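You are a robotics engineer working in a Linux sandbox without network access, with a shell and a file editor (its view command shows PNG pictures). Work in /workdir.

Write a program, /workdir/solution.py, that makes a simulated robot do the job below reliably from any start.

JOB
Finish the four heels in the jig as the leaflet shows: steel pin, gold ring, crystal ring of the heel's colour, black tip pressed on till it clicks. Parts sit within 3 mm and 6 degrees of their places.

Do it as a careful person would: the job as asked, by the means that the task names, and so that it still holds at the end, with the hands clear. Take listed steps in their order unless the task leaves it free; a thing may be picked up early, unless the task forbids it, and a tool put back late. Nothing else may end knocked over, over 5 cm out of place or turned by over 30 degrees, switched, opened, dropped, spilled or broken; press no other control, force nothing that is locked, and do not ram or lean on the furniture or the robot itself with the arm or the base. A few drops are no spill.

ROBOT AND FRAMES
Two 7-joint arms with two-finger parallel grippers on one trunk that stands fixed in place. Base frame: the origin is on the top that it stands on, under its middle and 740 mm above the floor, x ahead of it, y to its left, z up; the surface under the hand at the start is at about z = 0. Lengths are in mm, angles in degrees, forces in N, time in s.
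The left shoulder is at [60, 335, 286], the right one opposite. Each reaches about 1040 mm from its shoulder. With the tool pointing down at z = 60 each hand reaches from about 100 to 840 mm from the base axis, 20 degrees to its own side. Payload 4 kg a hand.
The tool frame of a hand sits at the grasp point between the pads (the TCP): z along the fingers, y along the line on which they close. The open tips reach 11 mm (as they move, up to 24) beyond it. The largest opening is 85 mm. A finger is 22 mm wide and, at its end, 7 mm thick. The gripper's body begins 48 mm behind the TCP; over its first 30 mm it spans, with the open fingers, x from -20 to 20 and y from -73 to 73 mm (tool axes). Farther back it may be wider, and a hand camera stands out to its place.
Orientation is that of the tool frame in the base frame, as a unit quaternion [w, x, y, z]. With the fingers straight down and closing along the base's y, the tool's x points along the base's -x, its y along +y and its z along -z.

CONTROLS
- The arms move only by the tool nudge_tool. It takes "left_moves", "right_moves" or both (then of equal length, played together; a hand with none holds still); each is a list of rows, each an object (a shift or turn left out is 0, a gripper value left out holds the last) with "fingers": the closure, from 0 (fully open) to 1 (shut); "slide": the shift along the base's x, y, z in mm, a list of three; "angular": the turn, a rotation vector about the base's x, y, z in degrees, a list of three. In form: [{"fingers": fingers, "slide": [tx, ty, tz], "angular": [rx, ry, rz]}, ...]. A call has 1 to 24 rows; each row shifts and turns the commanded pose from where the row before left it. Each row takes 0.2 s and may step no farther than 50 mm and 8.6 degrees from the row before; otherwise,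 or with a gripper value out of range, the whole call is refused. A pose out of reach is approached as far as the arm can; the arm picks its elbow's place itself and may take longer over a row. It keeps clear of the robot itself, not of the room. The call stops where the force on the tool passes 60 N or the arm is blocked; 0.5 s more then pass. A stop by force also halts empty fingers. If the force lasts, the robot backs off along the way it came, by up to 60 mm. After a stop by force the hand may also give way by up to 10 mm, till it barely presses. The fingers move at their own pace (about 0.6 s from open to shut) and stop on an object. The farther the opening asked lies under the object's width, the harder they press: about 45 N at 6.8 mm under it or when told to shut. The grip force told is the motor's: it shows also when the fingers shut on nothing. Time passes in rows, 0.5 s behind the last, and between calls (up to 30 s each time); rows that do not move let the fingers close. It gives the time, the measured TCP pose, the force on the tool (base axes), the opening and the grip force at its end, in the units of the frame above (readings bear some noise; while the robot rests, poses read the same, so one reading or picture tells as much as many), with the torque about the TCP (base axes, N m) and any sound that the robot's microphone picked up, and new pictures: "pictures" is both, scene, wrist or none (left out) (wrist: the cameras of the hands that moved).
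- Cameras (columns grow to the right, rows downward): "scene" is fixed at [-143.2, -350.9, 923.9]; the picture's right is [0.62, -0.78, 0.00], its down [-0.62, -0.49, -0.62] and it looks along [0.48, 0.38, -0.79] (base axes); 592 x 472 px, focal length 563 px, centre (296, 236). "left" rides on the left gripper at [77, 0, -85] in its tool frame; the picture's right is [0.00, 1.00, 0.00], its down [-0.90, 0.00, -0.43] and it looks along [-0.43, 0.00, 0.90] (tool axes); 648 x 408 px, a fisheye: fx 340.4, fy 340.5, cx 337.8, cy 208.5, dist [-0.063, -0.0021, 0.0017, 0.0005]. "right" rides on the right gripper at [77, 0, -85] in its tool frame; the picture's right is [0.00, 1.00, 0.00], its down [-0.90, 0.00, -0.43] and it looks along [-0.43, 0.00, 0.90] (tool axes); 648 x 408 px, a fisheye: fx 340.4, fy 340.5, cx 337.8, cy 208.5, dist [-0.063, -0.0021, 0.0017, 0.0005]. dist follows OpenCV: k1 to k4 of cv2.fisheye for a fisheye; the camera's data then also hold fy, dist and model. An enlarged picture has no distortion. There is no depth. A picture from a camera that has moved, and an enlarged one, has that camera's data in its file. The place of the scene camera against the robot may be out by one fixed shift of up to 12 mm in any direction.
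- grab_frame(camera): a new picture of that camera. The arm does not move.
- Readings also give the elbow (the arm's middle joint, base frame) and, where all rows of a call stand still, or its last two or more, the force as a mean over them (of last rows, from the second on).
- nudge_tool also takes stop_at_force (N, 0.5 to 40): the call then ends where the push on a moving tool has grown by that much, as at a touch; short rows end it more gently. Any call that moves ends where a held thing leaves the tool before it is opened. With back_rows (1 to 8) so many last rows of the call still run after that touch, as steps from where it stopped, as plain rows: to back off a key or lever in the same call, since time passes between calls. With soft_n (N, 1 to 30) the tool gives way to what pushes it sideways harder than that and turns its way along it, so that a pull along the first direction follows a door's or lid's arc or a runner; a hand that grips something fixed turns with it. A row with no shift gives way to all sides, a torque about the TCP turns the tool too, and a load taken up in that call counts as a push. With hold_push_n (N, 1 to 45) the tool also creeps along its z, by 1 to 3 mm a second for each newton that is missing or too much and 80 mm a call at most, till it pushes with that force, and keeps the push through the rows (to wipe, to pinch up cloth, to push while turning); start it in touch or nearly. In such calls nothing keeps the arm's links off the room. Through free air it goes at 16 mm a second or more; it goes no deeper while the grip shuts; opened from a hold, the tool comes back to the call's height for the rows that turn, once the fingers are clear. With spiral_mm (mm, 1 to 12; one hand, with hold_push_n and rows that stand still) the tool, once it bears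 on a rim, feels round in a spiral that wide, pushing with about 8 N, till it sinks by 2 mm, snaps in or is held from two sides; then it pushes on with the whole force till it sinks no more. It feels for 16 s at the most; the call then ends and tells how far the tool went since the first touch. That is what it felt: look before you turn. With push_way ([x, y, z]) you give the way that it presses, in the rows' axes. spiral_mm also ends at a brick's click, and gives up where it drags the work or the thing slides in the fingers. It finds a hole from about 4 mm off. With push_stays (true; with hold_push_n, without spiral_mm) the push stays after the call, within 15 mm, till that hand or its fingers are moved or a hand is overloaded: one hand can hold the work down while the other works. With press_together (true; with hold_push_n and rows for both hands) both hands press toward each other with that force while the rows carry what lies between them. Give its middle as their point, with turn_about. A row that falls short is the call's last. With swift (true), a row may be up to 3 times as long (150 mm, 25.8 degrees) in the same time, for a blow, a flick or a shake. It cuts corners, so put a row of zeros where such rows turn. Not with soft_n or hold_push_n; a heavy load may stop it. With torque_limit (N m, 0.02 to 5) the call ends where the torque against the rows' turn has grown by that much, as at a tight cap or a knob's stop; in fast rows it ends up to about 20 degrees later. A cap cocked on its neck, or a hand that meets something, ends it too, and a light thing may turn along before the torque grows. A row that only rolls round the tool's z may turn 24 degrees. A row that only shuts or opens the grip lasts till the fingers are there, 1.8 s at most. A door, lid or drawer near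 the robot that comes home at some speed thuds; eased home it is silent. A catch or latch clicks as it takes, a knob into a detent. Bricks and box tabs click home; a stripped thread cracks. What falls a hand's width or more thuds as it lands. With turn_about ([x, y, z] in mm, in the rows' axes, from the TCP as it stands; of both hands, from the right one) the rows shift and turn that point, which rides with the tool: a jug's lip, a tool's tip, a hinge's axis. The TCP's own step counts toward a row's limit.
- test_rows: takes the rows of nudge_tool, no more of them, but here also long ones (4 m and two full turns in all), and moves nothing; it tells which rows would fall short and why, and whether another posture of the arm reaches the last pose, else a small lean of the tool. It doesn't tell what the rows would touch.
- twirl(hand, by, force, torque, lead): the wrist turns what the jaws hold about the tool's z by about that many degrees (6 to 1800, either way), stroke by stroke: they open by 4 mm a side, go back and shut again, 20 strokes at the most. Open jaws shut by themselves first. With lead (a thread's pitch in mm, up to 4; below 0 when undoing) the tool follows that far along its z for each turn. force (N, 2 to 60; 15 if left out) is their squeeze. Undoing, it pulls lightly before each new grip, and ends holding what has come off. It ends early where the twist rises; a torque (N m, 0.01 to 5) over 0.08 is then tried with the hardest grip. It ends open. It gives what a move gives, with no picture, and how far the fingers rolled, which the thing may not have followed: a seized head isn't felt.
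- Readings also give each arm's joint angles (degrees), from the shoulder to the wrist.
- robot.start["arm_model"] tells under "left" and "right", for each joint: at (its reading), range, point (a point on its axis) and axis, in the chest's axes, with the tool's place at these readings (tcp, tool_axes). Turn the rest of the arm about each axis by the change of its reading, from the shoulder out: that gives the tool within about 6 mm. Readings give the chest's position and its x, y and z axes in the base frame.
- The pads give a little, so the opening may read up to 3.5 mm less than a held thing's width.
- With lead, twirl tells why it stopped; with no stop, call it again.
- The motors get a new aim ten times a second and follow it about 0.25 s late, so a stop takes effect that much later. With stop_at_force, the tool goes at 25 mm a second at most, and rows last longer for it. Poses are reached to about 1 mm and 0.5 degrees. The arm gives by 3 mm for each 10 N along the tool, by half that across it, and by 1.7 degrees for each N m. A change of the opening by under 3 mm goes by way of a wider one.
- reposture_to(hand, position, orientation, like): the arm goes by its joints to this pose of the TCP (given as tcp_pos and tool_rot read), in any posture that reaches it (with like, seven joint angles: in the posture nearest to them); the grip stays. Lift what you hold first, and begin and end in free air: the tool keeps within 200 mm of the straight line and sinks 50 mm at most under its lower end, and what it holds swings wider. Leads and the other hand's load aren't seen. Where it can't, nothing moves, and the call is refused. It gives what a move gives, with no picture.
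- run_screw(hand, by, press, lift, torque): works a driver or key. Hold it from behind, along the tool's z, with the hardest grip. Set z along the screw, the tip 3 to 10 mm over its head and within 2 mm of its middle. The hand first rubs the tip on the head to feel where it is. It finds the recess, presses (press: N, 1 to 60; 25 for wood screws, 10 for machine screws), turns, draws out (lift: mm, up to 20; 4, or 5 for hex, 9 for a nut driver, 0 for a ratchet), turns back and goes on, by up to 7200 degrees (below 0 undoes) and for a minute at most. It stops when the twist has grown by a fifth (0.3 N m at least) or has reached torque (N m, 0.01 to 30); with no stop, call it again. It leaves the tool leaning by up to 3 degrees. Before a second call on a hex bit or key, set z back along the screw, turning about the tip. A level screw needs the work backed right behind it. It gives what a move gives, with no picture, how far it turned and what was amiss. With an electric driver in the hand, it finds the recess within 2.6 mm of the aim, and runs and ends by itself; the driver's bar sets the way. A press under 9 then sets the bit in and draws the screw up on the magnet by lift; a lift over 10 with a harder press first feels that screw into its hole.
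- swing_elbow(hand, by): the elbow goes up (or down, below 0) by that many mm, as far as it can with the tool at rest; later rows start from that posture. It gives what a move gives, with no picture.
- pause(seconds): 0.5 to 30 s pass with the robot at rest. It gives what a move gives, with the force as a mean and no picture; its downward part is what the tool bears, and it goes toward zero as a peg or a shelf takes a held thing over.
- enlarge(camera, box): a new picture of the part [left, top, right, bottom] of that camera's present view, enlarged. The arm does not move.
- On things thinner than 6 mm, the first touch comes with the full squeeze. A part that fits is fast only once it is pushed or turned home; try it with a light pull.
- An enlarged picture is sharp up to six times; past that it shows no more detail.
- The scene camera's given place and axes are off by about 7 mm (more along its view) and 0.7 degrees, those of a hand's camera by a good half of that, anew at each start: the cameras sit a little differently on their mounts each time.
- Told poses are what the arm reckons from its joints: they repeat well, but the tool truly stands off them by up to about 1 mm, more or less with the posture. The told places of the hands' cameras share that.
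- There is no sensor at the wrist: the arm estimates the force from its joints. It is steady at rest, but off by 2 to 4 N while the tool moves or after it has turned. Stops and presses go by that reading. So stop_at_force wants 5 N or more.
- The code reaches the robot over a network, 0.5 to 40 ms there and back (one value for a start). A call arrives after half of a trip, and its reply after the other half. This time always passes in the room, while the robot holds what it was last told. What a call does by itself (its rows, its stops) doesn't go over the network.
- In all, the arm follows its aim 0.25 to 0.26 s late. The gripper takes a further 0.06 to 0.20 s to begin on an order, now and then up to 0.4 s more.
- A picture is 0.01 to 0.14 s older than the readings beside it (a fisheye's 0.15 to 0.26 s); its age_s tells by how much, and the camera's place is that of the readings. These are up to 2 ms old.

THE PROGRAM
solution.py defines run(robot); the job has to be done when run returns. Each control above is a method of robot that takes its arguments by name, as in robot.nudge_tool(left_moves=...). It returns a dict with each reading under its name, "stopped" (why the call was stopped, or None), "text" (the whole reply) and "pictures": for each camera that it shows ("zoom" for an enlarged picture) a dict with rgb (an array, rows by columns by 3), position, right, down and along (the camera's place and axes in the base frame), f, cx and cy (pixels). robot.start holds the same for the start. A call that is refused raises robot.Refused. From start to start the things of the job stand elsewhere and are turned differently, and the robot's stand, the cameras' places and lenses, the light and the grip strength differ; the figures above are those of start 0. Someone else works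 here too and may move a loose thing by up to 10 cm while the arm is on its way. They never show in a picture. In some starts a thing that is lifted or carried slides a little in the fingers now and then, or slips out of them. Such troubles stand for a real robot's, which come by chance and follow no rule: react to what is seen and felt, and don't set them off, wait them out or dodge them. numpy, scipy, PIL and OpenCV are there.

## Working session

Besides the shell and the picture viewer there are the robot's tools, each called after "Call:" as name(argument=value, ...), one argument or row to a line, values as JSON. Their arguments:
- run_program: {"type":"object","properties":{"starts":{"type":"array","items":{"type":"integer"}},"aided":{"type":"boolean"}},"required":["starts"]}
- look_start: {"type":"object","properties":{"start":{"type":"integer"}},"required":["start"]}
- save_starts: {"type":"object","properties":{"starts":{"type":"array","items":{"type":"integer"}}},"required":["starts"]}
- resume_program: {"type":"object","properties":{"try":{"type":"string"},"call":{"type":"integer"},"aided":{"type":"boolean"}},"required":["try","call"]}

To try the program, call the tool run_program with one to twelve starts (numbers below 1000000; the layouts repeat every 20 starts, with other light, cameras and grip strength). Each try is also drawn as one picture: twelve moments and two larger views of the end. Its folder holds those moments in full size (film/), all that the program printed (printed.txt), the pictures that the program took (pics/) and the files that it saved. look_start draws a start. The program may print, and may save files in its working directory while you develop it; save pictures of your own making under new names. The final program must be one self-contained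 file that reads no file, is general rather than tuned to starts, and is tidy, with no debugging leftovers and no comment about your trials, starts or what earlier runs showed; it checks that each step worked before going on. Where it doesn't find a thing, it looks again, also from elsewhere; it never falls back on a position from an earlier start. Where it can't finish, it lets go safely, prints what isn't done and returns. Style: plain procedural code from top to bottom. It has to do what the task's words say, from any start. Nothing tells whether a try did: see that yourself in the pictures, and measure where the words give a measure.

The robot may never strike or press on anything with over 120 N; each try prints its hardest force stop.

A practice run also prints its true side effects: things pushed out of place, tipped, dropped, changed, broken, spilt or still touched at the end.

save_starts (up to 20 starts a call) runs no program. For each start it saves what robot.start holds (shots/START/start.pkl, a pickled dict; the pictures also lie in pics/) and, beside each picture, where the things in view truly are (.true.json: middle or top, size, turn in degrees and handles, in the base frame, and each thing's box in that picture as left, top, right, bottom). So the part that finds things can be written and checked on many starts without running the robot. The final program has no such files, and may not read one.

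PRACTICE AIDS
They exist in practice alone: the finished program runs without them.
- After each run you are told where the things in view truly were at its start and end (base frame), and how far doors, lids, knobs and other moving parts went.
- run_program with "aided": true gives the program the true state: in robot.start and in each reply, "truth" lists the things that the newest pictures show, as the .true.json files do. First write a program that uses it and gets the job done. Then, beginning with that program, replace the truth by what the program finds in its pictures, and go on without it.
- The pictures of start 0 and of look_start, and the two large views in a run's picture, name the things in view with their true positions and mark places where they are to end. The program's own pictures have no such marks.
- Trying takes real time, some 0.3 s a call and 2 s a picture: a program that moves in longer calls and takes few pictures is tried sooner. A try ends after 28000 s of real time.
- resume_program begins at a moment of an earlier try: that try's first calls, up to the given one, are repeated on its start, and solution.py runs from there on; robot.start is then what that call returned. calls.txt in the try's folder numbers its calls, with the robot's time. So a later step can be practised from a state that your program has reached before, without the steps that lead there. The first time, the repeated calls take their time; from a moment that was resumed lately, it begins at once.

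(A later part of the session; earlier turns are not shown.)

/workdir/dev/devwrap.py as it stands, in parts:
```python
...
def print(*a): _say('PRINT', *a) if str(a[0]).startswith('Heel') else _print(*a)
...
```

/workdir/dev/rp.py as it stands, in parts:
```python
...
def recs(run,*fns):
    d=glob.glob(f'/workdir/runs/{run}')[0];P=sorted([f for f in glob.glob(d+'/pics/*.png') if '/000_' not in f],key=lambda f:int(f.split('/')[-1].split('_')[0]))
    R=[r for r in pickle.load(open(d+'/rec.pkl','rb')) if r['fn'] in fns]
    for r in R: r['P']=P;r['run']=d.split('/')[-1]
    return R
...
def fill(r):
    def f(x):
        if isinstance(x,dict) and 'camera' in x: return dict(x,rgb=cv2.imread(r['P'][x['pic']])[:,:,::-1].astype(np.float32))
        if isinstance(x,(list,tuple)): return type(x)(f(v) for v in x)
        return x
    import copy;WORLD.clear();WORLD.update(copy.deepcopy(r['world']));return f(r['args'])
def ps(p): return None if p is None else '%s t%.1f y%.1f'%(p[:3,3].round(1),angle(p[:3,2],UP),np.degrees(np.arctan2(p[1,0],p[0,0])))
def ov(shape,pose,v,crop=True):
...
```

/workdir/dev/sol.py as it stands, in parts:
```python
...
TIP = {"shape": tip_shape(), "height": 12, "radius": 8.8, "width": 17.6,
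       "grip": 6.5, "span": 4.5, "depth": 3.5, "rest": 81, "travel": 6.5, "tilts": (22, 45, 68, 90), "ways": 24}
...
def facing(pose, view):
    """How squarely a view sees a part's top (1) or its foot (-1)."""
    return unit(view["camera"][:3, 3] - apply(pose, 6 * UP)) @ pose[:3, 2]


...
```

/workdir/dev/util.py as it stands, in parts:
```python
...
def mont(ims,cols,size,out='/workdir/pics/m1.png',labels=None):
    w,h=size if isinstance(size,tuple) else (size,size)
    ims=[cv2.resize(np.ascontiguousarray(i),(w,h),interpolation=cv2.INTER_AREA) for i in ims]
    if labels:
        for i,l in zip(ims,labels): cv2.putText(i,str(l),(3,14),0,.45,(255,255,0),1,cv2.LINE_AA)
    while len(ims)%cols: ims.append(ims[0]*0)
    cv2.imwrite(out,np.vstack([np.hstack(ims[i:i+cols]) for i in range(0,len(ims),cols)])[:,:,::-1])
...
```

```bash
cd /workdir/runs; for s in 18 8; do echo "=== $s"; grep -E "CHAOS|PRINT|DONE|set aside|SHORT|refused|END" 013_start$s/log.txt | cut -c1-170 | awk '{k=$0; sub(/^ *[0-9.]+ c[0-9]+ /,"",k); if(c[k]++<2) print}'; done
```

```text
=== 18
 110.9 c58 CHAOS drop pink heel [361.8 432.5 207.7]
 112.2 c59 PRINT Heel 1, step 1: the pink heel slipped out of the fingers.
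 199.1 c106 CHAOS drop pink heel [261.7 299.1 207.6]
 200.4 c107 PRINT Heel 2, step 1: the pink heel slipped out of the fingers.
 311.6 c160 CHAOS drop purple heel [233.8 349.8 203.4]
 312.7 c161 PRINT Heel 3, step 1: the purple heel slipped out of the fingers.
 416.0 c225 DONE 3 [0, 0, 0, 1]
 478.0 c263 DONE 0 [1, 0, 0, 1]
 548.1 c301 DONE 1 [1, 1, 0, 1]
 572.1 c308 SHORT left [ -9.5   2.4 -84.2] [-2.9  1.  -4. ] [ -3.7  26.3 -29.5 131.1   6.4  68.  106.7] strain 0.55
 572.1 c308 SHORT left [ -9.5   2.4 -84.2] [-2.9  1.  -4. ] [ -3.7  26.3 -29.5 131.1   6.4  68.  106.7] strain 0.55
 572.8 c309 SHORT left [ -8.7   3.  -79.8] [-2.8  0.9 -3.6] [ -3.1  27.2 -29.4 131.4   6.8  67.  106.2] strain 0.55
 572.8 c309 SHORT left [ -8.7   3.  -79.8] [-2.8  0.9 -3.6] [ -3.1  27.2 -29.4 131.4   6.8  67.  106.2] strain 0.55
 573.5 c311 TROUBLE refused reposture_to it found no way there; nothing moved
 573.5 c311 PRINT Heel 3, step 1: it found no way there; nothing moved.
 575.5 c313 SHORT left [ 67.3 199.8  47.7] [ 60.4 -30.3  96. ] [ -3.6  25.8 -29.8 131.    6.3  68.7 106.8] strain 0.00
 575.5 c313 SHORT left [ 87.5 424.1 136.7] [-22.1 -36.4 -24. ] [ -3.6  25.8 -29.8 131.    6.3  68.7 106.8] strain 0.08
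 576.4 c314 SHORT left [ 67.3 199.8  47.7] [ 60.4 -30.3  96. ] [ -3.6  25.8 -29.8 131.    6.3  68.7 106.8] strain 0.00
 576.4 c314 SHORT left [ 87.5 424.1 136.7] [-22.1 -36.4 -24. ] [ -3.6  25.8 -29.8 131.    6.3  68.7 106.8] strain 0.08
 577.1 c316 TROUBLE refused reposture_to it found no way there; nothing moved
 577.1 c316 PRINT Heel 3, step 1: it found no way there; nothing moved.
 579.0 c318 SHORT left [ 67.3 199.8  46.7] [ 60.4 -30.3  96. ] [ -3.8  25.3 -30.  130.8   6.   69.4 107. ] strain 0.00
 579.0 c318 SHORT left [ 87.6 424.1 133.8] [-22.1 -36.4 -24. ] [ -3.8  25.3 -30.  130.8   6.   69.4 107. ] strain 0.08
 580.0 c319 SHORT left [ 67.4 199.8  46.7] [ 60.4 -30.3  96. ] [ -3.8  25.3 -30.  130.8   6.1  69.4 107. ] strain 0.00
 580.0 c319 SHORT left [ 87.6 424.1 133.8] [-22.1 -36.4 -24. ] [ -3.8  25.3 -30.  130.8   6.1  69.4 107. ] strain 0.08
 582.6 c323 SHORT left [ 67.4 199.8  46.7] [ 60.4 -30.3  96. ] [ -3.8  25.3 -30.  130.8   6.1  69.4 107. ] strain 0.00
 582.6 c323 SHORT left [ 87.6 424.1 133.8] [-22.1 -36.4 -24. ] [ -3.8  25.3 -30.  130.8   6.1  69.4 107. ] strain 0.08
 590.9 c334 SHORT left [ 67.4 199.8  46.7] [ 60.4 -30.3  96. ] [ -3.8  25.3 -30.  130.8   6.   69.4 107. ] strain 0.00
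 590.9 c334 SHORT left [ 87.6 424.1 133.8] [-22.1 -36.4 -24. ] [ -3.8  25.3 -30.  130.8   6.   69.4 107. ] strain 0.08
 591.6 c336 PRINT Heel 1, step 2: it found no way there; nothing moved.
 595.3 c341 PRINT Heel 2, step 2: it found no way there; nothing moved.
 599.0 c346 PRINT Heel 4, step 2: it found no way there; nothing moved.
 601.9 c349 SHORT left [ 67.4 199.8  46.7] [ 60.4 -30.3  96. ] [ -3.8  25.3 -30.  130.8   6.   69.4 107. ] strain 0.00
 602.6 c351 PRINT Heel 1, step 2: it found no way there; nothing moved.
 606.2 c356 PRINT Heel 2, step 2: it found no way there; nothing moved.
 609.8 c361 PRINT Heel 4, step 2: it found no way there; nothing moved.
 616.3 c369 SHORT left [ 67.5 199.8  46.7] [ 60.4 -30.3  96. ] [ -3.8  25.3 -30.  130.8   6.   69.4 107. ] strain 0.00
 616.3 c369 SHORT left [ 87.7 424.1 133.8] [-22.1 -36.4 -24. ] [ -3.8  25.3 -30.  130.8   6.   69.4 107. ] strain 0.08
 650.4 c417 END [1, 1, 0, 1] cpu 124
=== 8
 110.3 c56 CHAOS drop pink heel [364.7 371.4 207.8]
 111.6 c57 PRINT Heel 1, step 1: the pink heel slipped out of the fingers.
 217.2 c113 CHAOS drop pink heel [279.4 470.6 208.1]
 218.4 c114 PRINT Heel 2, step 1: the pink heel slipped out of the fingers.
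 328.5 c178 DONE 2 [0, 0, 1, 0]
 396.5 c216 DONE 3 [0, 0, 1, 1]
 472.5 c245 SHORT left [136.7 -53.2 -91.7] [-0.3  1.8 19.6] [ -79.3   43.9   10.6  145.1  -65.6   77.8 -168.6] strain 1.00
 472.5 c245 SHORT left [136.7 -53.2 -91.7] [-0.3  1.8 19.6] [ -79.3   43.9   10.6  145.1  -65.6   77.8 -168.6] strain 1.00
 474.4 c246 SHORT left [134.2 -53.  -91.6] [-0.4  1.7 19.5] [ -88.9   43.9   -3.   144.8  -66.3   69.3 -172.5] strain 1.00
 474.4 c246 SHORT left [134.2 -53.  -91.6] [-0.4  1.7 19.5] [ -88.9   43.9   -3.   144.8  -66.3   69.3 -172.5] strain 1.00
 476.9 c248 TROUBLE refused reposture_to it found no way there; nothing moved
 476.9 c248 PRINT Heel 1, step 1: it found no way there; nothing moved.
 482.1 c253 SHORT left [ 49.9 -41.4 -33.6] [17.5 22.6 -0. ] [ -29.    39.9   80.1  143.7  -55.   117.5 -175.2] strain 0.64
 482.1 c253 SHORT left [ -14.3 -486.8 -231.2] [54.8 80.8 -7.4] [ -29.    39.9   80.1  143.7  -55.   117.5 -175.2] strain 0.00
 485.9 c257 SHORT left [ 54.2 -40.2 -36.2] [18.5 24.4 -0.1] [ -27.7   39.7   81.   143.7  -55.6  117.  -175.8] strain 0.51
 485.9 c257 SHORT left [ -16.2 -486.5 -229.4] [54.1 80.2 -7.1] [ -27.7   39.7   81.   143.7  -55.6  117.  -175.8] strain 0.00
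 486.6 c259 TROUBLE refused reposture_to it found no way there; nothing moved
 486.6 c259 PRINT Heel 2, step 1: it found no way there; nothing moved.
 491.6 c264 SHORT left [ 55.  -39.6 -36.4] [18.5 25.1 -0.1] [ -27.6   39.9   81.6  144.1  -55.2  117.3 -174.8] strain 0.49
 491.6 c264 SHORT left [ -15.9 -485.1 -229.7] [53.7 80.5 -6.7] [ -27.6   39.9   81.6  144.1  -55.2  117.3 -174.8] strain 0.00
 495.4 c268 SHORT left [ 54.  -39.8 -36.2] [18.4 24.3  0. ] [ -26.2   39.6   82.5  144.1  -55.8  117.  -175.6] strain 0.51
 495.4 c268 SHORT left [ -17.6 -484.9 -228.4] [53.2 79.9 -6.6] [ -26.2   39.6   82.5  144.1  -55.8  117.  -175.6] strain 0.00
 496.2 c270 PRINT Heel 1, step 1: it found no way there; nothing moved.
 501.2 c275 SHORT left [ 54.6 -39.9 -36.8] [18.7 24.7 -0.2] [ -26.    39.8   83.1  144.1  -55.6  117.3 -175.5] strain 0.48
 501.2 c275 SHORT left [ -17.6 -484.5 -228.8] [53.2 79.9 -6.6] [ -26.    39.8   83.1  144.1  -55.6  117.3 -175.5] strain 0.00
 505.0 c279 SHORT left [ 55.2 -40.  -36.3] [18.3 24.4  0. ] [ -25.4   39.7   83.6  144.1  -55.7  117.  -175.7] strain 0.49
 505.0 c279 SHORT left [ -17.5 -484.7 -227.9] [52.9 79.6 -6.4] [ -25.4   39.7   83.6  144.1  -55.7  117.  -175.7] strain 0.00
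 505.7 c281 PRINT Heel 2, step 1: it found no way there; nothing moved.
 510.7 c286 SHORT left [ 55.2 -39.8 -36.1] [18.6 24.7 -0.1] [ -25.3   39.8   84.   144.1  -55.4  117.2 -175.5] strain 0.47
 510.7 c286 SHORT left [ -17.3 -484.3 -228. ] [52.9 79.6 -6.4] [ -25.3   39.8   84.   144.1  -55.4  117.2 -175.5] strain 0.00
 514.6 c290 SHORT left [ 55.4 -39.7 -36.1] [18.2 24.3 -0.1] [ -24.8   39.6   84.5  144.1  -55.5  116.9 -175.8] strain 0.48
 514.6 c290 SHORT left [ -17.1 -484.2 -227.1] [52.5 79.3 -6.3] [ -24.8   39.6   84.5  144.1  -55.5  116.9 -175.8] strain 0.00
 520.3 c297 SHORT left [ 55.6 -39.7 -36.2] [18.4 24.4 -0.1] [ -24.4   39.9   85.5  144.2  -55.   117.5 -175.5] strain 0.47
 520.3 c297 SHORT left [ -16.5 -483.6 -227.9] [52.4 79.1 -6.4] [ -24.4   39.9   85.5  144.2  -55.   117.5 -175.5] strain 0.00
 523.5 c301 SHORT left [ 55.  -39.2 -35.6] [17.9 24.2 -0.2] [ -23.7   39.9   86.   144.3  -55.2  117.2 -175.7] strain 0.47
 523.5 c301 SHORT left [ -17.2 -483.1 -226.6] [51.9 78.9 -6.3] [ -23.7   39.9   86.   144.3  -55.2  117.2 -175.7] strain 0.00
 528.6 c308 SHORT left [ 55.2 -40.4 -35.8] [18.2 24.4 -0.1] [ -23.7   39.8   86.1  144.2  -55.2  117.3 -175.8] strain 0.46
 528.6 c308 SHORT left [ -17.  -483.6 -227. ] [51.9 78.9 -6.3] [ -23.7   39.8   86.1  144.2  -55.2  117.3 -175.8] strain 0.00
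 531.8 c312 SHORT left [ 54.8 -38.6 -35.6] [17.6 24.5  0.2] [ -23.    40.1   87.2  144.5  -55.1  117.5 -175.1] strain 0.46
 531.8 c312 SHORT left [ -17.7 -482.6 -226. ] [51.5 78.8 -5.7] [ -23.    40.1   87.2  144.5  -55.1  117.5 -175.1] strain 0.00
 536.7 c319 SHORT left [ 51.8 -30.3 -31.8] [15.7 21.4  0.1] [ -22.2   39.7   88.   144.3  -55.2  117.3 -175.8] strain 0.53
 536.7 c319 SHORT left [ -17.6 -482.7 -226.9] [51.1 78.5 -5.7] [ -22.2   39.7   88.   144.3  -55.2  117.3 -175.8] strain 0.00
 539.8 c323 SHORT left [ 51.9 -29.4 -31.5] [16.  21.6  0.1] [ -22.4   39.9   87.8  144.4  -55.2  117.2 -175.5] strain 0.52
 539.8 c323 SHORT left [ -17.8 -482.5 -225.9] [51.1 78.5 -5.7] [ -22.4   39.9   87.8  144.4  -55.2  117.2 -175.5] strain 0.00
 545.6 c330 SHORT left [ 51.9 -28.7 -31.7] [15.2 21.8 -0.4] [ -21.6   39.2   89.   145.1  -55.1  116.7 -175.5] strain 0.51
 545.6 c330 SHORT left [ -17.5 -481.3 -226.8] [50.3 78.8 -5.5] [ -21.6   39.2   89.   145.1  -55.1  116.7 -175.5] strain 0.00
 549.5 c334 SHORT left [ 33.  -67.7 -31.3] [15.8 21.7  0.1] [ -22.    39.9   88.2  144.2  -56.   117.3 -175.7] strain 0.87
 549.5 c334 SHORT left [ -19.4 -486.7 -225.6] [50.3 78.8 -5.5] [ -22.    39.9   88.2  144.2  -56.   117.3 -175.7] strain 0.00
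 555.2 c341 SHORT left [ 51.2 -30.2 -31.7] [15.8 21.7  0.1] [ -22.    39.7   88.5  144.3  -55.8  117.2 -175.8] strain 0.52
 555.2 c341 SHORT left [ -18.5 -486.1 -226.5] [50.3 78.8 -5.5] [ -22.    39.7   88.5  144.3  -55.8  117.2 -175.8] strain 0.00
 559.0 c345 SHORT left [ 51.2 -30.2 -31.4] [15.8 21.7  0.1] [ -22.2   39.9   88.2  144.4  -55.8  117.1 -175.5] strain 0.53
 559.0 c345 SHORT left [ -18.5 -486.  -225.5] [50.3 78.8 -5.5] [ -22.2   39.9   88.2  144.4  -55.8  117.1 -175.5] strain 0.00
 564.7 c352 SHORT left [ 51.5 -30.3 -31.6] [15.9 21.7  0.2] [ -22.1   39.6   88.4  144.5  -55.6  117.1 -175.5] strain 0.53
 564.7 c352 SHORT left [ -18.  -485.5 -226.2] [50.3 78.8 -5.5] [ -22.1   39.6   88.4  144.5  -55.6  117.1 -175.5] strain 0.00
 568.5 c356 SHORT left [ 51.6 -30.2 -31.4] [15.8 21.7  0.1] [ -22.4   39.8   88.2  144.5  -55.6  117.  -175.3] strain 0.53
 568.5 c356 SHORT left [ -17.9 -485.5 -225.3] [50.3 78.8 -5.5] [ -22.4   39.8   88.2  144.5  -55.6  117.  -175.3] strain 0.00
 569.2 c358 PRINT Heel 3, step 2: it found no way there; nothing moved.
 574.3 c363 SHORT left [ 51.  -30.7 -31.6] [15.8 21.7  0.1] [ -22.    39.6   88.5  144.4  -55.6  117.1 -175.7] strain 0.53
 574.3 c363 SHORT left [ -18.2 -485.7 -226.4] [50.3 78.8 -5.5] [ -22.    39.6   88.5  144.4  -55.6  117.1 -175.7] strain 0.00
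 578.1 c367 SHORT left [ 50.5 -30.5 -31.3] [15.3 21.4  0.1] [ -21.3   39.6   89.   144.3  -56.   116.9 -176. ] strain 0.53
 578.1 c367 SHORT left [ -19.1 -486.  -225.3] [49.8 78.5 -5.5] [ -21.3   39.6   89.   144.3  -56.   116.9 -176. ] strain 0.00
 578.8 c369 PRINT Heel 4, step 2: it found no way there; nothing moved.
 583.8 c374 SHORT left [ 51.1 -31.  -31.4] [15.6 21.6  0.1] [ -21.3   40.1   89.6  144.4  -55.5  117.6 -175.5] strain 0.53
 583.8 c374 SHORT left [ -18.4 -485.9 -225.6] [49.8 78.5 -5.5] [ -21.3   40.1   89.6  144.4  -55.5  117.6 -175.5] strain 0.00
 587.6 c378 SHORT left [ 51.2 -30.2 -31.1] [15.2 21.3  0.2] [ -20.7   40.    90.2  144.4  -55.6  117.3 -175.7] strain 0.53
 587.6 c378 SHORT left [ -18.5 -485.9 -224.5] [49.4 78.2 -5.3] [ -20.7   40.    90.2  144.4  -55.6  117.3 -175.7] strain 0.00
 588.3 c380 PRINT Heel 3, step 2: it found no way there; nothing moved.
 593.2 c385 SHORT left [ 51.7 -30.1 -31.1] [15.5 21.5  0.1] [ -20.9   39.9   90.2  144.5  -55.4  117.1 -175.5] strain 0.52
 593.2 c385 SHORT left [ -17.7 -485.1 -224.5] [49.4 78.2 -5.3] [ -20.9   39.9   90.2  144.5  -55.4  117.1 -175.5] strain 0.00
 597.0 c389 SHORT left [ 53.3 -32.3  -8.9] [16.1 22.3  0.1] [ -20.6   39.5   90.7  144.5  -55.1  117.1 -175.8] strain 0.26
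 597.0 c389 SHORT left [ -17.1 -484.5 -226.2] [49.4 78.2 -5.3] [ -20.6   39.5   90.7  144.5  -55.1  117.1 -175.8] strain 0.00
 597.8 c391 PRINT Heel 4, step 2: it found no way there; nothing moved.
 602.8 c396 SHORT left [ 52.2 -29.8 -31.5] [15.5 21.5  0.1] [ -20.6   39.4   90.7  144.5  -54.9  117.  -175.8] strain 0.52
 602.8 c396 SHORT left [ -16.6 -484.  -226.3] [49.4 78.2 -5.3] [ -20.6   39.4   90.7  144.5  -54.9  117.  -175.8] strain 0.00
 606.6 c400 SHORT left [ 53.5 -32.6 -10. ] [16.1 22.3  0.1] [ -20.4   39.3   91.   144.5  -54.9  117.1 -176. ] strain 0.27
 606.6 c400 SHORT left [ -16.4 -483.9 -227.3] [49.4 78.2 -5.3] [ -20.4   39.3   91.   144.5  -54.9  117.1 -176. ] strain 0.00
 612.3 c407 SHORT left [ 35.3 -65.6 -33. ] [15.3 21.9  0.3] [ -20.9   39.2   90.6  144.3  -54.9  117.2 -175.5] strain 0.83
 612.3 c407 SHORT left [ -15.7 -486.  -228.2] [49.3 78.4 -4.9] [ -20.9   39.2   90.6  144.3  -54.9  117.2 -175.5] strain 0.00
 616.1 c411 SHORT left [ 50.7 -30.5 -30.9] [14.9 21.1  0.1] [ -20.1   39.8   91.5  144.3  -55.2  117.4 -175.5] strain 0.52
 616.1 c411 SHORT left [ -17.3 -486.1 -226.2] [48.8 78.  -4.8] [ -20.1   39.8   91.5  144.3  -55.2  117.4 -175.5] strain 0.00
 621.7 c418 SHORT left [ 52.1 -30.1 -31.7] [15.3 21.5  0.2] [ -20.1   39.6   91.7  144.4  -54.9  117.3 -175.5] strain 0.50
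 621.7 c418 SHORT left [ -16.5 -485.4 -226.8] [48.9 77.9 -4.7] [ -20.1   39.6   91.7  144.4  -54.9  117.3 -175.5] strain 0.00
 625.5 c422 SHORT left [ 52.2 -30.1 -31.6] [14.9 21.3  0.2] [ -19.5   39.5   92.2  144.4  -55.   117.1 -175.7] strain 0.50
 625.5 c422 SHORT left [ -16.4 -485.3 -225.9] [48.5 77.7 -4.6] [ -19.5   39.5   92.2  144.4  -55.   117.1 -175.7] strain 0.00
 630.4 c429 SHORT left [ 52.3 -29.9 -31.8] [15.2 21.4  0.2] [ -19.4   39.2   92.5  144.4  -54.7  117.  -175.8] strain 0.50
 630.4 c429 SHORT left [ -16.  -484.7 -226.9] [48.5 77.7 -4.6] [ -19.4   39.2   92.5  144.4  -54.7  117.  -175.8] strain 0.00
 633.5 c433 SHORT left [ 51.8 -30.6 -31.5] [14.5 21.5  0.4] [ -19.    39.9   93.4  144.6  -54.8  117.5 -175. ] strain 0.51
 633.5 c433 SHORT left [ -16.6 -485.2 -225.9] [47.9 77.8 -4.1] [ -19.    39.9   93.4  144.6  -54.8  117.5 -175. ] strain 0.00
 638.6 c440 SHORT left [ 32.  -49.3 -26.1] [12.5 17.8  0.4] [ -19.1   40.    93.2  144.   -55.   117.8 -175.3] strain 0.87
 638.6 c440 SHORT left [ -16.7 -488.2 -226.6] [47.9 77.8 -4.1] [ -19.1   40.    93.2  144.   -55.   117.8 -175.3] strain 0.00
 641.6 c444 SHORT left [ 50.7 -31.4 -31.3] [15.  21.5  0.3] [ -19.3   40.3   92.9  144.   -55.3  117.9 -175.2] strain 0.50
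 641.6 c444 SHORT left [ -17.6 -488.8 -225.4] [47.9 77.8 -4.1] [ -19.3   40.3   92.9  144.   -55.3  117.9 -175.2] strain 0.00
 646.5 c451 SHORT left [ 50.9 -30.2 -31.5] [14.6 21.1  0.5] [ -18.5   39.8   93.8  144.3  -55.2  117.5 -175.1] strain 0.50
 646.5 c451 SHORT left [ -17.5 -487.5 -226.2] [47.4 77.6 -3.6] [ -18.5   39.8   93.8  144.3  -55.2  117.5 -175.1] strain 0.00
 649.6 c455 SHORT left [ 50.7 -31.3 -31.2] [14.4 21.1  0.4] [ -17.8   39.8   94.4  144.2  -55.5  117.4 -175.5] strain 0.49
 649.6 c455 SHORT left [ -18.2 -488.2 -225.1] [47.  77.3 -3.6] [ -17.8   39.8   94.4  144.2  -55.5  117.4 -175.5] strain 0.00
 654.5 c462 SHORT left [ 51.3 -30.8 -31.4] [14.7 21.4  0.4] [ -17.7   39.6   94.6  144.2  -55.3  117.3 -175.5] strain 0.48
 654.5 c462 SHORT left [ -17.5 -487.6 -225.9] [46.9 77.3 -3.5] [ -17.7   39.6   94.6  144.2  -55.3  117.3 -175.5] strain 0.00
 657.5 c466 SHORT left [ 49.9 -30.3 -31.5] [14.3 21.   0.4] [ -16.7   39.7   95.3  144.2  -55.7  117.2 -176. ] strain 0.48
 657.5 c466 SHORT left [ -19.  -487.3 -225.1] [46.5 77.  -3.5] [ -16.7   39.7   95.3  144.2  -55.7  117.2 -176. ] strain 0.00
 663.2 c473 SHORT left [ 50.7 -29.9 -31.6] [14.5 21.3  0.6] [ -16.9   39.4   95.3  144.5  -55.5  117.  -175.4] strain 0.48
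 663.2 c473 SHORT left [ -18.3 -486.6 -225.9] [46.5 77.2 -3. ] [ -16.9   39.4   95.3  144.5  -55.5  117.  -175.4] strain 0.00
 667.0 c477 SHORT left [ 49.8 -30.1 -30.3] [14.  21.1  0.4] [ -16.1   40.1   96.4  144.5  -55.6  117.4 -175.3] strain 0.48
 667.0 c477 SHORT left [ -19.7 -486.3 -223.9] [46.  76.9 -2.9] [ -16.1   40.1   96.4  144.5  -55.6  117.4 -175.3] strain 0.00
 672.6 c484 SHORT left [ 50.6 -30.5 -31.6] [14.3 21.3  0.5] [ -15.9   40.    96.6  144.5  -55.5  117.5 -175.4] strain 0.47
 672.6 c484 SHORT left [ -19.6 -486.2 -225.1] [46.  76.9 -3. ] [ -15.9   40.    96.6  144.5  -55.5  117.5 -175.4] strain 0.00
 676.4 c488 SHORT left [ 50.8 -30.  -30.6] [13.9 20.9  0.6] [ -15.4   40.    97.1  144.5  -55.6  117.2 -175.5] strain 0.47
 676.4 c488 SHORT left [ -19.6 -485.9 -223.7] [45.6 76.6 -2.8] [ -15.4   40.    97.1  144.5  -55.6  117.2 -175.5] strain 0.00
 682.1 c495 SHORT left [ 51.2 -30.  -31. ] [14.2 21.2  0.4] [ -15.3   39.8   97.3  144.6  -55.4  117.1 -175.5] strain 0.46
 682.1 c495 SHORT left [ -18.8 -485.3 -224.3] [45.6 76.6 -2.8] [ -15.3   39.8   97.3  144.6  -55.4  117.1 -175.5] strain 0.00
 686.0 c499 SHORT left [ 52.8 -32.3  -9.1] [14.7 22.   0.5] [ -14.9   39.4   97.9  144.5  -55.1  117.2 -175.9] strain 0.20
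 686.0 c499 SHORT left [ -18.3 -484.7 -226.5] [45.6 76.6 -2.8] [ -14.9   39.4   97.9  144.5  -55.1  117.2 -175.9] strain 0.00
 686.7 c501 END [0, 0, 1, 1] cpu 96
```

```bash
cd /workdir/runs; awk '$1>547 && $1<574' 013_start18/log.txt | cut -c1-160 | uniq | head -12; sed -n 305,314p 013_start18/calls.txt | cut -c1-250; echo; awk '$1>396 && $1<477' 013_start8/log.txt | cut -c1-160 | uniq | head -24; ls 013_start18/film
```

```text
 548.1 c301 stack 1 1 [222.9 204.6  22.5] t2.9 y-174 0.92 1.0 1.0 pic 79
 548.1 c301 DONE 1 [1, 1, 0, 1]
 548.1 c301 == choose purple heel [143.9 312.4  30. ] 0.96
 548.1 c301 plan left [153.8 312.4  72.9] t135.0 y-0 lean -45 strain 0.22 cost 3.1 open 36 True
 552.7 c305 loose [167.7 319.4  26.3] t104.2 y-63 0.92 pic 81
 552.7 c305 plan left [133.5 298.8  30.6] t137.7 y-137 lean 135 strain 0.55 cost 35.6 open 26 False
 572.1 c308 SHORT left [ -9.5   2.4 -84.2] [-2.9  1.  -4. ] [ -3.7  26.3 -29.5 131.1   6.4  68.  106.7] strain 0.55
 572.8 c309 SHORT left [ -8.7   3.  -79.8] [-2.8  0.9 -3.6] [ -3.1  27.2 -29.4 131.4   6.8  67.  106.2] strain 0.55
 573.5 c311 TROUBLE refused reposture_to it found no way there; nothing moved
 573.5 c311 PRINT Heel 3, step 1: it found no way there; nothing moved.
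305 552.7 s enlarge
306 566.8 s nudge_tool
307 571.4 s nudge_tool
308 572.1 s nudge_tool
309 572.8 s nudge_tool
310 573.5 s nudge_tool
311 574.5 s nudge_tool
312 575.5 s nudge_tool
313 576.4 s nudge_tool
314 577.1 s nudge_tool

 396.5 c216 stack 3 1 [436.9 163.1  22. ] t0.6 y-104 0.92 0.92 1.0 pic 57
 396.5 c216 DONE 3 [0, 0, 1, 1]
 396.5 c216 == choose pink heel [419.9 373.9  30. ] 0.97
 396.5 c216 plan right [411.3 368.9  81.9] t135.0 y30 lean 45 strain 0.00 cost 1.2 open 36 True
 400.2 c218   * swing_elbow right [101  43  36 101  43  13 -90] [  93   41   23  100   64   19 -107] 1.6s
 404.2 c221 loose [397.3 379.5  28.5] t87.5 y-104 0.78 pic 59
 404.2 c221 plan left [452.5 361.5  50.8] t164.7 y-13 lean 75 strain 0.00 cost 9.0 open 36 True
 431.6 c226 again [ 1.2 -0.6  0. ] 0.67
 440.3 c233 grasp 17.3 27.9
 444.8 c236   * swing_elbow left [-73  19 -55 124   1  26  41] [-67  17 -46 124  -8  27  51] 1.3s
 448.7 c238   * swing_elbow left [-118   78  -73  119   -6   29  103] [-84  46 -12 121 -68  71 163] 3.5s
 465.2 c243 pocket 0 [490.4 371.3  21.3] t0.6 y-104 0.93 pic 62
 465.2 c244 load [ 1.  -1.4  1.8] [-18.2   1.5   6.5] 0.81 pic 63
 472.5 c245 SHORT left [136.7 -53.2 -91.7] [-0.3  1.8 19.6] [ -79.3   43.9   10.6  145.1  -65.6   77.8 -168.6] strain 1.00
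 474.4 c246 SHORT left [134.2 -53.  -91.6] [-0.4  1.7 19.5] [ -88.9   43.9   -3.   144.8  -66.3   69.3 -172.5] strain 1.00
 476.9 c248 TROUBLE refused reposture_to it found no way there; nothing moved
 476.9 c248 PRINT Heel 1, step 1: it found no way there; nothing moved.
00_0s.png
01_30s.png
02_53s.png
03_92s.png
04_117s.png
05_149s.png
06_206s.png
07_263s.png
08_331s.png
09_433s.png
10_542s.png
11_650s.png
```

View /workdir/runs/013_start18/film.png

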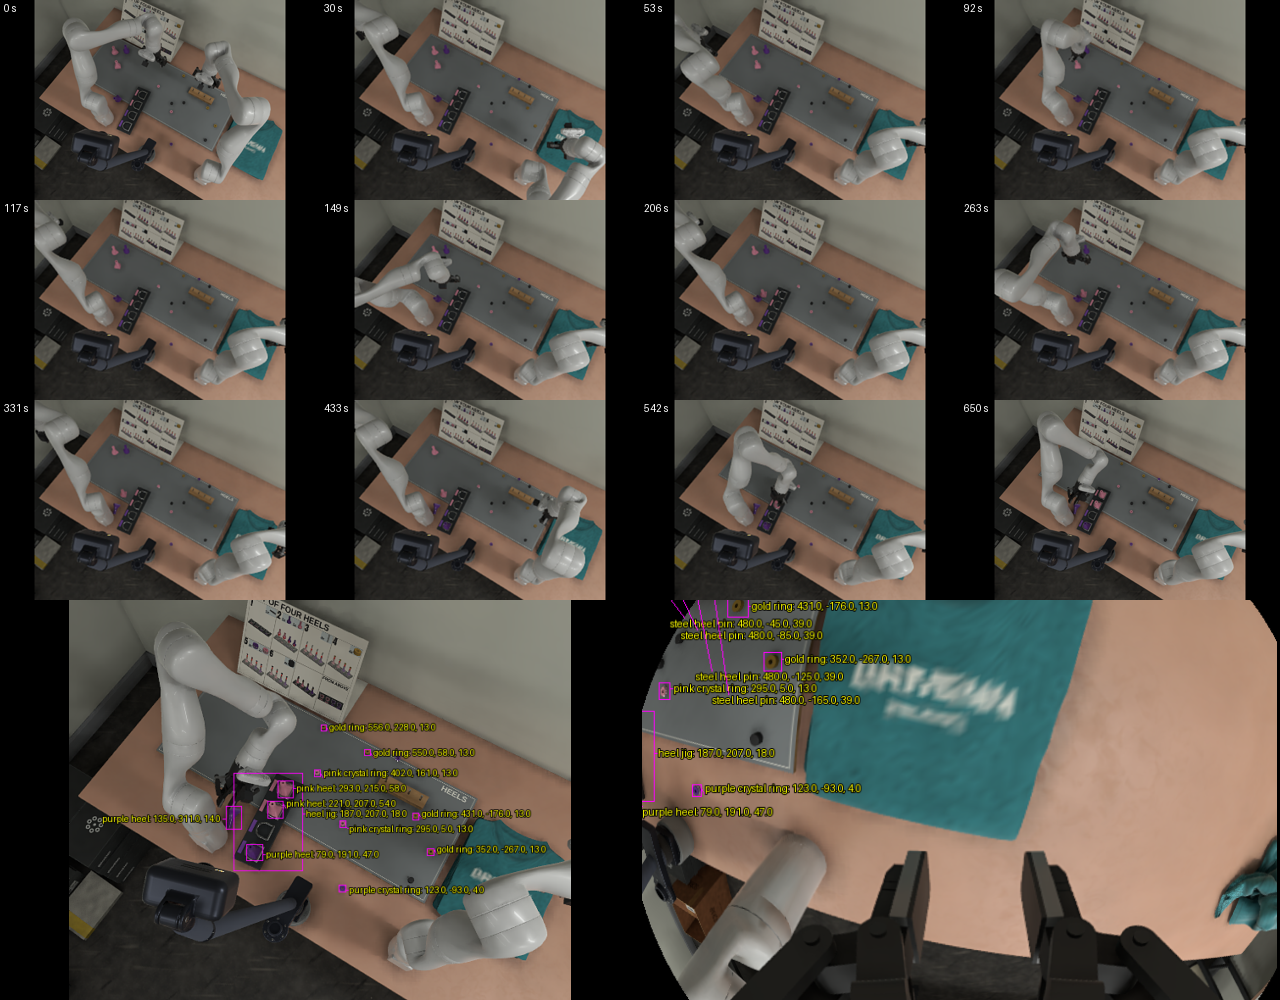

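```bash
cd /workdir; cat > solution.py <<'E'
import numpy as np
def run(robot):
    s=robot.start;print(s['left_tcp_pos'],s['left_tool_rot'],s['text'].split('time:')[0][:300],'|',s['text'][-200:])
    for d in ([0,0,30],[30,0,0],[0,-30,0],[0,30,0],[-30,0,0]):
        r=robot.test_rows(left_moves=[{'slide':d}]*3);print(d,[k for k in r],r['text'][:330])
E
```

```text
(no output)
```

Call:
resume_program(
  try="013_start18",
  call=309,
)

```text
start 18: the program ran to its end; ended at 573 s after 5 calls; force stops 0; side effects: none; picture: runs/014_start18/film.png
truly, at the start (base frame, mm): heel jig middle [187.0, 207.0, 18.0], turned -174.0 degrees; pink heel middle [469.0, 549.0, 42.0], turned -105.0 degrees; steel heel pin middle [480.0, -45.0, 39.0], turned -90.0 degrees; gold ring middle [556.0, 228.0, 13.0], turned 131.0 degrees; pink crystal ring middle [402.0, 161.0, 13.0], turned 162.0 degrees; pink heel middle [393.0, 471.0, 42.0], turned 129.0 degrees; steel heel pin middle [480.0, -85.0, 39.0], turned -90.0 degrees; gold ring middle [431.0, -176.0, 13.0], turned 67.0 degrees; pink crystal ring middle [295.0, 5.0, 13.0], turned -168.0 degrees; purple heel middle [518.0, 483.0, 42.0], turned -39.0 degrees; steel heel pin middle [480.0, -125.0, 39.0], turned -90.0 degrees; gold ring middle [352.0, -267.0, 13.0], turned 144.0 degrees; purple crystal ring middle [123.0, -93.0, 4.0], turned 56.0 degrees; purple heel middle [188.0, 337.0, 37.0], turned -101.0 degrees; steel heel pin middle [480.0, -165.0, 39.0], turned -90.0 degrees; gold ring middle [550.0, 58.0, 13.0], turned -130.0 degrees
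truly, at the end (base frame, mm): heel jig middle [187.0, 207.0, 18.0], turned -174.0 degrees; pink heel middle [221.0, 207.0, 54.0], turned -174.0 degrees; steel heel pin middle [480.0, -45.0, 39.0], turned -90.0 degrees; gold ring middle [556.0, 228.0, 13.0], turned 131.0 degrees; pink crystal ring middle [402.0, 161.0, 13.0], turned 162.0 degrees; pink heel middle [293.0, 215.0, 58.0], turned -175.0 degrees; steel heel pin middle [480.0, -85.0, 39.0], turned -90.0 degrees; gold ring middle [431.0, -176.0, 13.0], turned 67.0 degrees; pink crystal ring middle [295.0, 5.0, 13.0], turned -168.0 degrees; purple heel middle [79.0, 191.0, 47.0], turned -174.0 degrees; steel heel pin middle [480.0, -125.0, 39.0], turned -90.0 degrees; gold ring middle [352.0, -267.0, 13.0], turned 144.0 degrees; purple crystal ring middle [123.0, -93.0, 4.0], turned 56.0 degrees; purple heel middle [135.0, 311.0, 14.0], turned -63.0 degrees; steel heel pin middle [480.0, -165.0, 39.0], turned -90.0 degrees; gold ring middle [550.0, 58.0, 13.0], turned -130.0 degrees
[142.4, 296.0, 155.2] [-0.282, -0.32, 0.876, 0.225]  | 9]
right_elbow: [79.1, -360.9, 705.1]
left joints allow a turn about the tool's z of: [120.0, -340.0]
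chest position: [0.0, -0.0, 285.8]
chest axes: [[1.0, 0.0, 0.0], [0.0, 1.0, 0.0], [0.0, 0.0, 1.0]]
[0, 0, 30] ['stopped', 'text', 'left hand would fall short', 'pictures'] left hand would fall short: row 1, 2, 3 (row 1: the arm would meet the robot's body; short by 21.0 mm and 0.0 degrees; another posture of the arm reaches the last pose)
[30, 0, 0] ['stopped', 'text', 'every row is in reach', 'pictures'] every row is in reach
[0, -30, 0] ['stopped', 'text', 'every row is in reach', 'pictures'] every row is in reach
[0, 30, 0] ['stopped', 'text', 'left hand would fall short', 'pictures'] left hand would fall short: row 1, 2, 3 (row 1: the arm would meet the robot's body; short by 30.0 mm and 0.0 degrees; another posture of the arm reaches the last pose)
[-30, 0, 0] ['stopped', 'text', 'left hand would fall short', 'pictures'] left hand would fall short: row 1, 2, 3 (row 1: the arm would meet the robot's body; short by 30.0 mm and 0.0 degrees; no clear posture reaches the last pose from here)
```

```bash
cd /workdir/dev; cat > ev.py <<'E'
import sys,re,glob
for f in sorted(glob.glob('/workdir/runs/%s/log.txt'%sys.argv[1])):
    out=[];last=None
    for l in open(f):
        m=re.match(r' *([\d.]+) c(\d+) (.*)',l)
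        if not m: continue
        t,c,x=m.groups();t=t.split('.')[0];s=None
        if x.startswith('CHAOS'): s='\n  %s DROP %s'%(t,x.split('[')[0][11:])
        elif x.startswith('PRINT'):
            y=x.split(': ',1)[1]
            if 'slipped' in y and last and 'DROP' in last: last='';continue
            s=('\n  %s REAL '%t if 'slipped' in y else '%s:'%t)+re.sub(r'\b(the|is|where it was expected|out of the fingers|its|into)\b ?','',y)[:34].strip(' .')+';'
        elif x.startswith('DONE'): s='+'+str(sum(eval(x[7:])))
        elif x.startswith('set aside'): s='%s:aside'%t
        elif x.startswith('END'): s='\n  %s %s'%(t,x)
        elif x.startswith('SHORT') and not (last and 'SHORT' in last): s='SHORT'
        elif 'snap' in x: s='snap'
        if s: out.append(s);last=s
    txt=' '.join(out);txt=re.sub(r'(\+\d+ )+(\+\d+)',r'\2',txt)
    print(f.split('/')[-2],txt[:int(sys.argv[2]) if len(sys.argv)>2 else 1500])
E
for s in 2 9 19 6 13 15; do python3 ev.py 013_start$s; done
```

```text
013_start2 
  120 DROP pink heel  +3 488:pocket 1 does not show as it shoul; +4 
  625 DROP steel pin  
  702 DROP steel pin  
  781 DROP steel pin  +6 SHORT +7 1055:no steel pin in sight and in reach; 1162:no steel pin in sight and in reach; +9 
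  1348 DROP gold ring  
  1436 DROP gold ring  1515:fingers missed gold ring; +11 
  1686 DROP gold ring  1765:a finger met something beside gold; 1845:a finger met something beside gold; 1922:a finger met something beside gold; 2003:a finger met something beside gold; 
  2090 REAL pink crystal ring slipped; 
  2192 DROP pink crystal ring  +12 
  2301 END [3, 3, 4, 2] cpu 352
013_start9 
  113 DROP pink heel  +7 
  552 DROP steel pin  637:no steel pin in sight and in reach; 731:no steel pin in sight and in reach; 847:no steel pin in sight and in reach; 956:no steel pin in sight and in reach; 1055:no steel pin in sight and in reach; 
  1161 REAL gold ring slipped; +13 
  1513 DROP black tip  
  1593 DROP black tip  
  1673 DROP black tip  snap +14 snap +15 snap +16 
  1843 END [5, 5, 5, 1] cpu 294
013_start19 +4 
  318 DROP steel pin  +5 
  441 DROP steel pin  +16 
  1048 DROP black tip  
  1141 DROP black tip  1218:no hand can grip black tip; snap +17 1463:black tip does not go place; 1478:aside 1658:black tip does not go place; 1672:aside 1762:aside 1812:pocket 1 holds 3 parts, not 4; 1832:aside +17 2090:black tip does not go place; 2103:aside snap +18 
  2309 END [5, 4, 5, 5] cpu 241
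013_start6 
  121 DROP pink heel  
  215 REAL pink heel slipped; +1 
  399 REAL purple heel slipped; +3 611:aside +7 
  801 DROP steel pin  910:left hand was stopped on way; 936:aside +16 snap +17 
  1488 DROP black tip  
  1572 DROP black tip  snap +18 1701:aside 1824:black tip does not go place; 1837:aside 1967:pocket 2 holds 3 parts, not 4; 1980:aside +18 2138:pocket 3 holds 3 parts, not 4; 2149:aside +18 snap +19 
  2300 END [5, 5, 4, 5] cpu 273
013_start13 +3 
  252 DROP purple heel  321:no purple heel shows; +7 
  576 DROP steel pin  678:no steel pin in sight and in reach; 793:no steel pin in sight and in reach; 886:no steel pin in sight and in reach; 997:no steel pin in sight and in reach; 1089:no steel pin in sight and in reach; +9 
  1264 DROP gold ring  +13 snap +14 snap +15 snap +16 
  1649 END [5, 5, 5, 1] cpu 246
013_start15 261:pocket 1 does not show as it shoul; +6 
  646 DROP steel pin  +11 
  1042 DROP gold ring  +16 
  1327 DROP black tip  snap +17 snap +18 
  1484 DROP black tip  snap +19 1622:no black tip in sight and in reach; 1846:black tip does not go place; 1868:aside 2033:black tip does not go place; 2045:aside 2157:aside 2223:pocket 4 holds 3 parts, not 4; 2235:aside 
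  2300 END [5, 5, 5, 3] cpu 279
```

```bash
cd /workdir/runs; L(){ awk -v a=$2 -v b=$3 '$1>=a && $1<=b' $1/log.txt | grep -vE "swing_elbow|reposture_to (l|r)| cal | jig | parts |PRINT" | cut -c1-130 | uniq; }; L 013_start19 1330 1480 | grep -vE "stack|head"; echo; L 013_start6 1675 1830 | grep -vE "stack|head"
```

```text
1333.5 c831 grasp 17.3 38.9
1348.8 c839 load [-0.3 -0.  -0. ] [-0.  -0.2  0. ] 0.2 pic 209
1361.5 c848 push left 5.2 off [0.5 0.3] F [-0.3  0.   1.1] w 17.3 False
1399.3 c865 load [-0.1 -0.   0.1] [ 0.  -0.1 -0. ] 0.14 pic 216
1409.3 c871 push left 6.7 off [0.1 0.5] F [-0.3  0.   1.9] w 17.7 False
1434.5 c878 load [-0.  0.  0.] [ 0. -0. -0.] 0.18 pic 219
1445.0 c885 push left 4.3 off [-0.1  0.3] F [-0.6  0.6  1.4] w 17.7 False
1463.0 c887 TROUBLE in fit_on the black tip does not go into its place
1478.3 c894 set aside [350.1  59.6  18. ]

1681.3 c1015 again [0.1 0.1 0. ] 0.68
1688.7 c1021 grasp 17.6 33.7
1701.9 c1028 set aside [369.5  20.2  26.7]
1701.9 c1028 == choose black tip [369.5  20.2  26.7] 1.1
1701.9 c1028 plan left [363.5  16.7  42.8] t160.0 y30 lean 20 strain 0.00 cost 1.1 open 36 True
1708.3 c1032 loose [365.4  13.9  17.6] t89.4 y66 1.0 pic 251
1711.6 c1034 bore [365.4  13.9  17.6] t89.4 y66 0.53 pic 252
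1711.6 c1034 plan left [371.1  24.   37.5] t165.6 y-120 lean -75 strain 0.00 cost 4.2 open 36 True
1720.5 c1038 again [0.2 0.3 0. ] 1.0
1726.2 c1042 grasp 17.6 33.9
1735.5 c1049 load [-0.4  0.  -0.7] [ 0.   0.8 -0. ] 0.47 pic 256
1743.1 c1053 push left 5.9 off [ 0.7 -0.1] F [0.3 0.7 1.9] w 17.6 False
1765.3 c1060 load [-0. -0.  0.] [-0. -0.  0.] 0.32 pic 259
1774.6 c1066 push left 5.0 off [ 0.3 -0.1] F [-0.1 -0.1  1.5] w 17.6 False
1796.6 c1073 load [-0.  0. -0.] [ 0. -0. -0.] 0.33 pic 262
1806.8 c1080 push left 5.0 off [ 0.5 -0.4] F [-0.8  0.6  0.8] w 17.6 False
1824.8 c1082 TROUBLE in fit_on the black tip does not go into its place
1826.8 c1084   * nudge_tool thud None
```

```bash
cd /workdir/dev; cat util.py | head -40; cat > d1.py <<'E'
from rp import *
ims=[]
for run,t0,t1 in (('013_start19',1280,1350),('013_start6',1660,1740),('013_start15',1690,1760)):
    for r in recs(run,'with_bore_at_foot','measure_load'):
        if not t0<r['t']<t1: continue
        a=fill(r)
        if r['fn']=='measure_load': ims.append(ov(TIP['shape'],a[1]['tool']@r['out'],a[1]))
        else: ims.append(ov(TIP['shape'],r['out'],a[2]));print(run,r['t'],ps(r['out']),facing(r['out'],a[2]))
mont([cv2.resize(i,(300,300)) for i in ims],4)
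E
python3 d1.py
```

```text
import numpy as np, cv2, pickle
from scipy.spatial.transform import Rotation as Rot
np.set_printoptions(precision=2,suppress=True,linewidth=200)
def load(d):
    L=pickle.load(open(d+'/log.pkl','rb'))
    for l in L: l['pic']['rgb']=cv2.imdecode(l['pic'].pop('png'),1)[:,:,::-1].copy()
    return L
def mont(ims,cols,size,out='/workdir/pics/m1.png',labels=None):
    w,h=size if isinstance(size,tuple) else (size,size)
    ims=[cv2.resize(np.ascontiguousarray(i),(w,h),interpolation=cv2.INTER_AREA) for i in ims]
    if labels:
        for i,l in zip(ims,labels): cv2.putText(i,str(l),(3,14),0,.45,(255,255,0),1,cv2.LINE_AA)
    while len(ims)%cols: ims.append(ims[0]*0)
    cv2.imwrite(out,np.vstack([np.hstack(ims[i:i+cols]) for i in range(0,len(ims),cols)])[:,:,::-1])
def qR(q): return Rot.from_quat(list(q[1:])+[q[0]]).as_matrix()
def camR(p): return np.array([p['right'],p['down'],p['along']]).T
NOM=np.eye(4);NOM[:3,:3]=Rot.from_matrix([[0,-0.9028,-0.43],[1,0,0],[0,-0.43,0.9028]]).as_matrix();NOM[:3,3]=[77,0,-85]
def mkview(l,mount=NOM):
    p=l['pic'];h=l['hand'];tool=np.eye(4);tool[:3,:3]=Rot.from_matrix(camR(p)).as_matrix()@NOM[:3,:3].T;tool[:3,3]=l['r'][h+'_tcp_pos']
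    return dict(rgb=p['rgb'].astype(np.float32),camera=tool@mount,tool=tool,f=p['f'],centre=np.array([p['cx'],p['cy']]),dist=p.get('dist'),opening=l['r'][h+'_grip_width'],hand=h)
def bamount(st):
    x=np.load(f'/workdir/dev/cal{st}.npy');M=NOM.copy();M[:3,:3]=Rot.from_rotvec(x[3:6],degrees=True).as_matrix()@NOM[:3,:3];M[:3,3]+=x[:3];return M
def overlay(S,shape,pose,v,crop=True,gain=1.3,col=(0,255,0)):
    im=np.clip(v['rgb']*gain,0,255).astype(np.uint8).copy()
    _,px,n,_=S.outline(shape,pose,v)
    for p in px: cv2.circle(im,(int(p[0]*16),int(p[1]*16)),16,col,-1,cv2.LINE_AA,4)
    if crop and len(px):
        c=(px.max(0)+px.min(0))/2;r=np.ptp(px,axis=0).max()*.62+10
        im=cv2.getRectSubPix(im,(int(2*r),int(2*r)),tuple(map(float,c)))
    return im
013_start19 1283.5 [574.5  22.7   8.8] t0.1 y0.0 0.9785382744366721
013_start19 1325.6 [195.1 -15.    9.1] t90.5 y6.6 -0.5637692132189059
013_start6 1674.1 [361.5  42.2  20.4] t179.7 y180.0 -0.9759590513908118
013_start6 1711.6 [365.4  13.9  17.6] t89.4 y66.2 0.5313256904171014
013_start15 1700.2 [ 146.8 -134.5    8.7] t84.6 y-75.8 -0.41995385059219414Traceback (most recent call last):
  File "/workdir/dev/d1.py", line 9, in <module>
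    mont([cv2.resize(i,(300,300)) for i in ims],4)
    ~~~~^^^^^^^^^^^^^^^^^^^^^^^^^^^^^^^^^^^^^^^^^^
TypeError: mont() missing 1 required positional argument: 'size'
```

```bash
cd /workdir/dev; sed -i 's/^mont.*/mont(ims,4,280)/' d1.py; python3 d1.py >/dev/null
```

```text
(no output)
```

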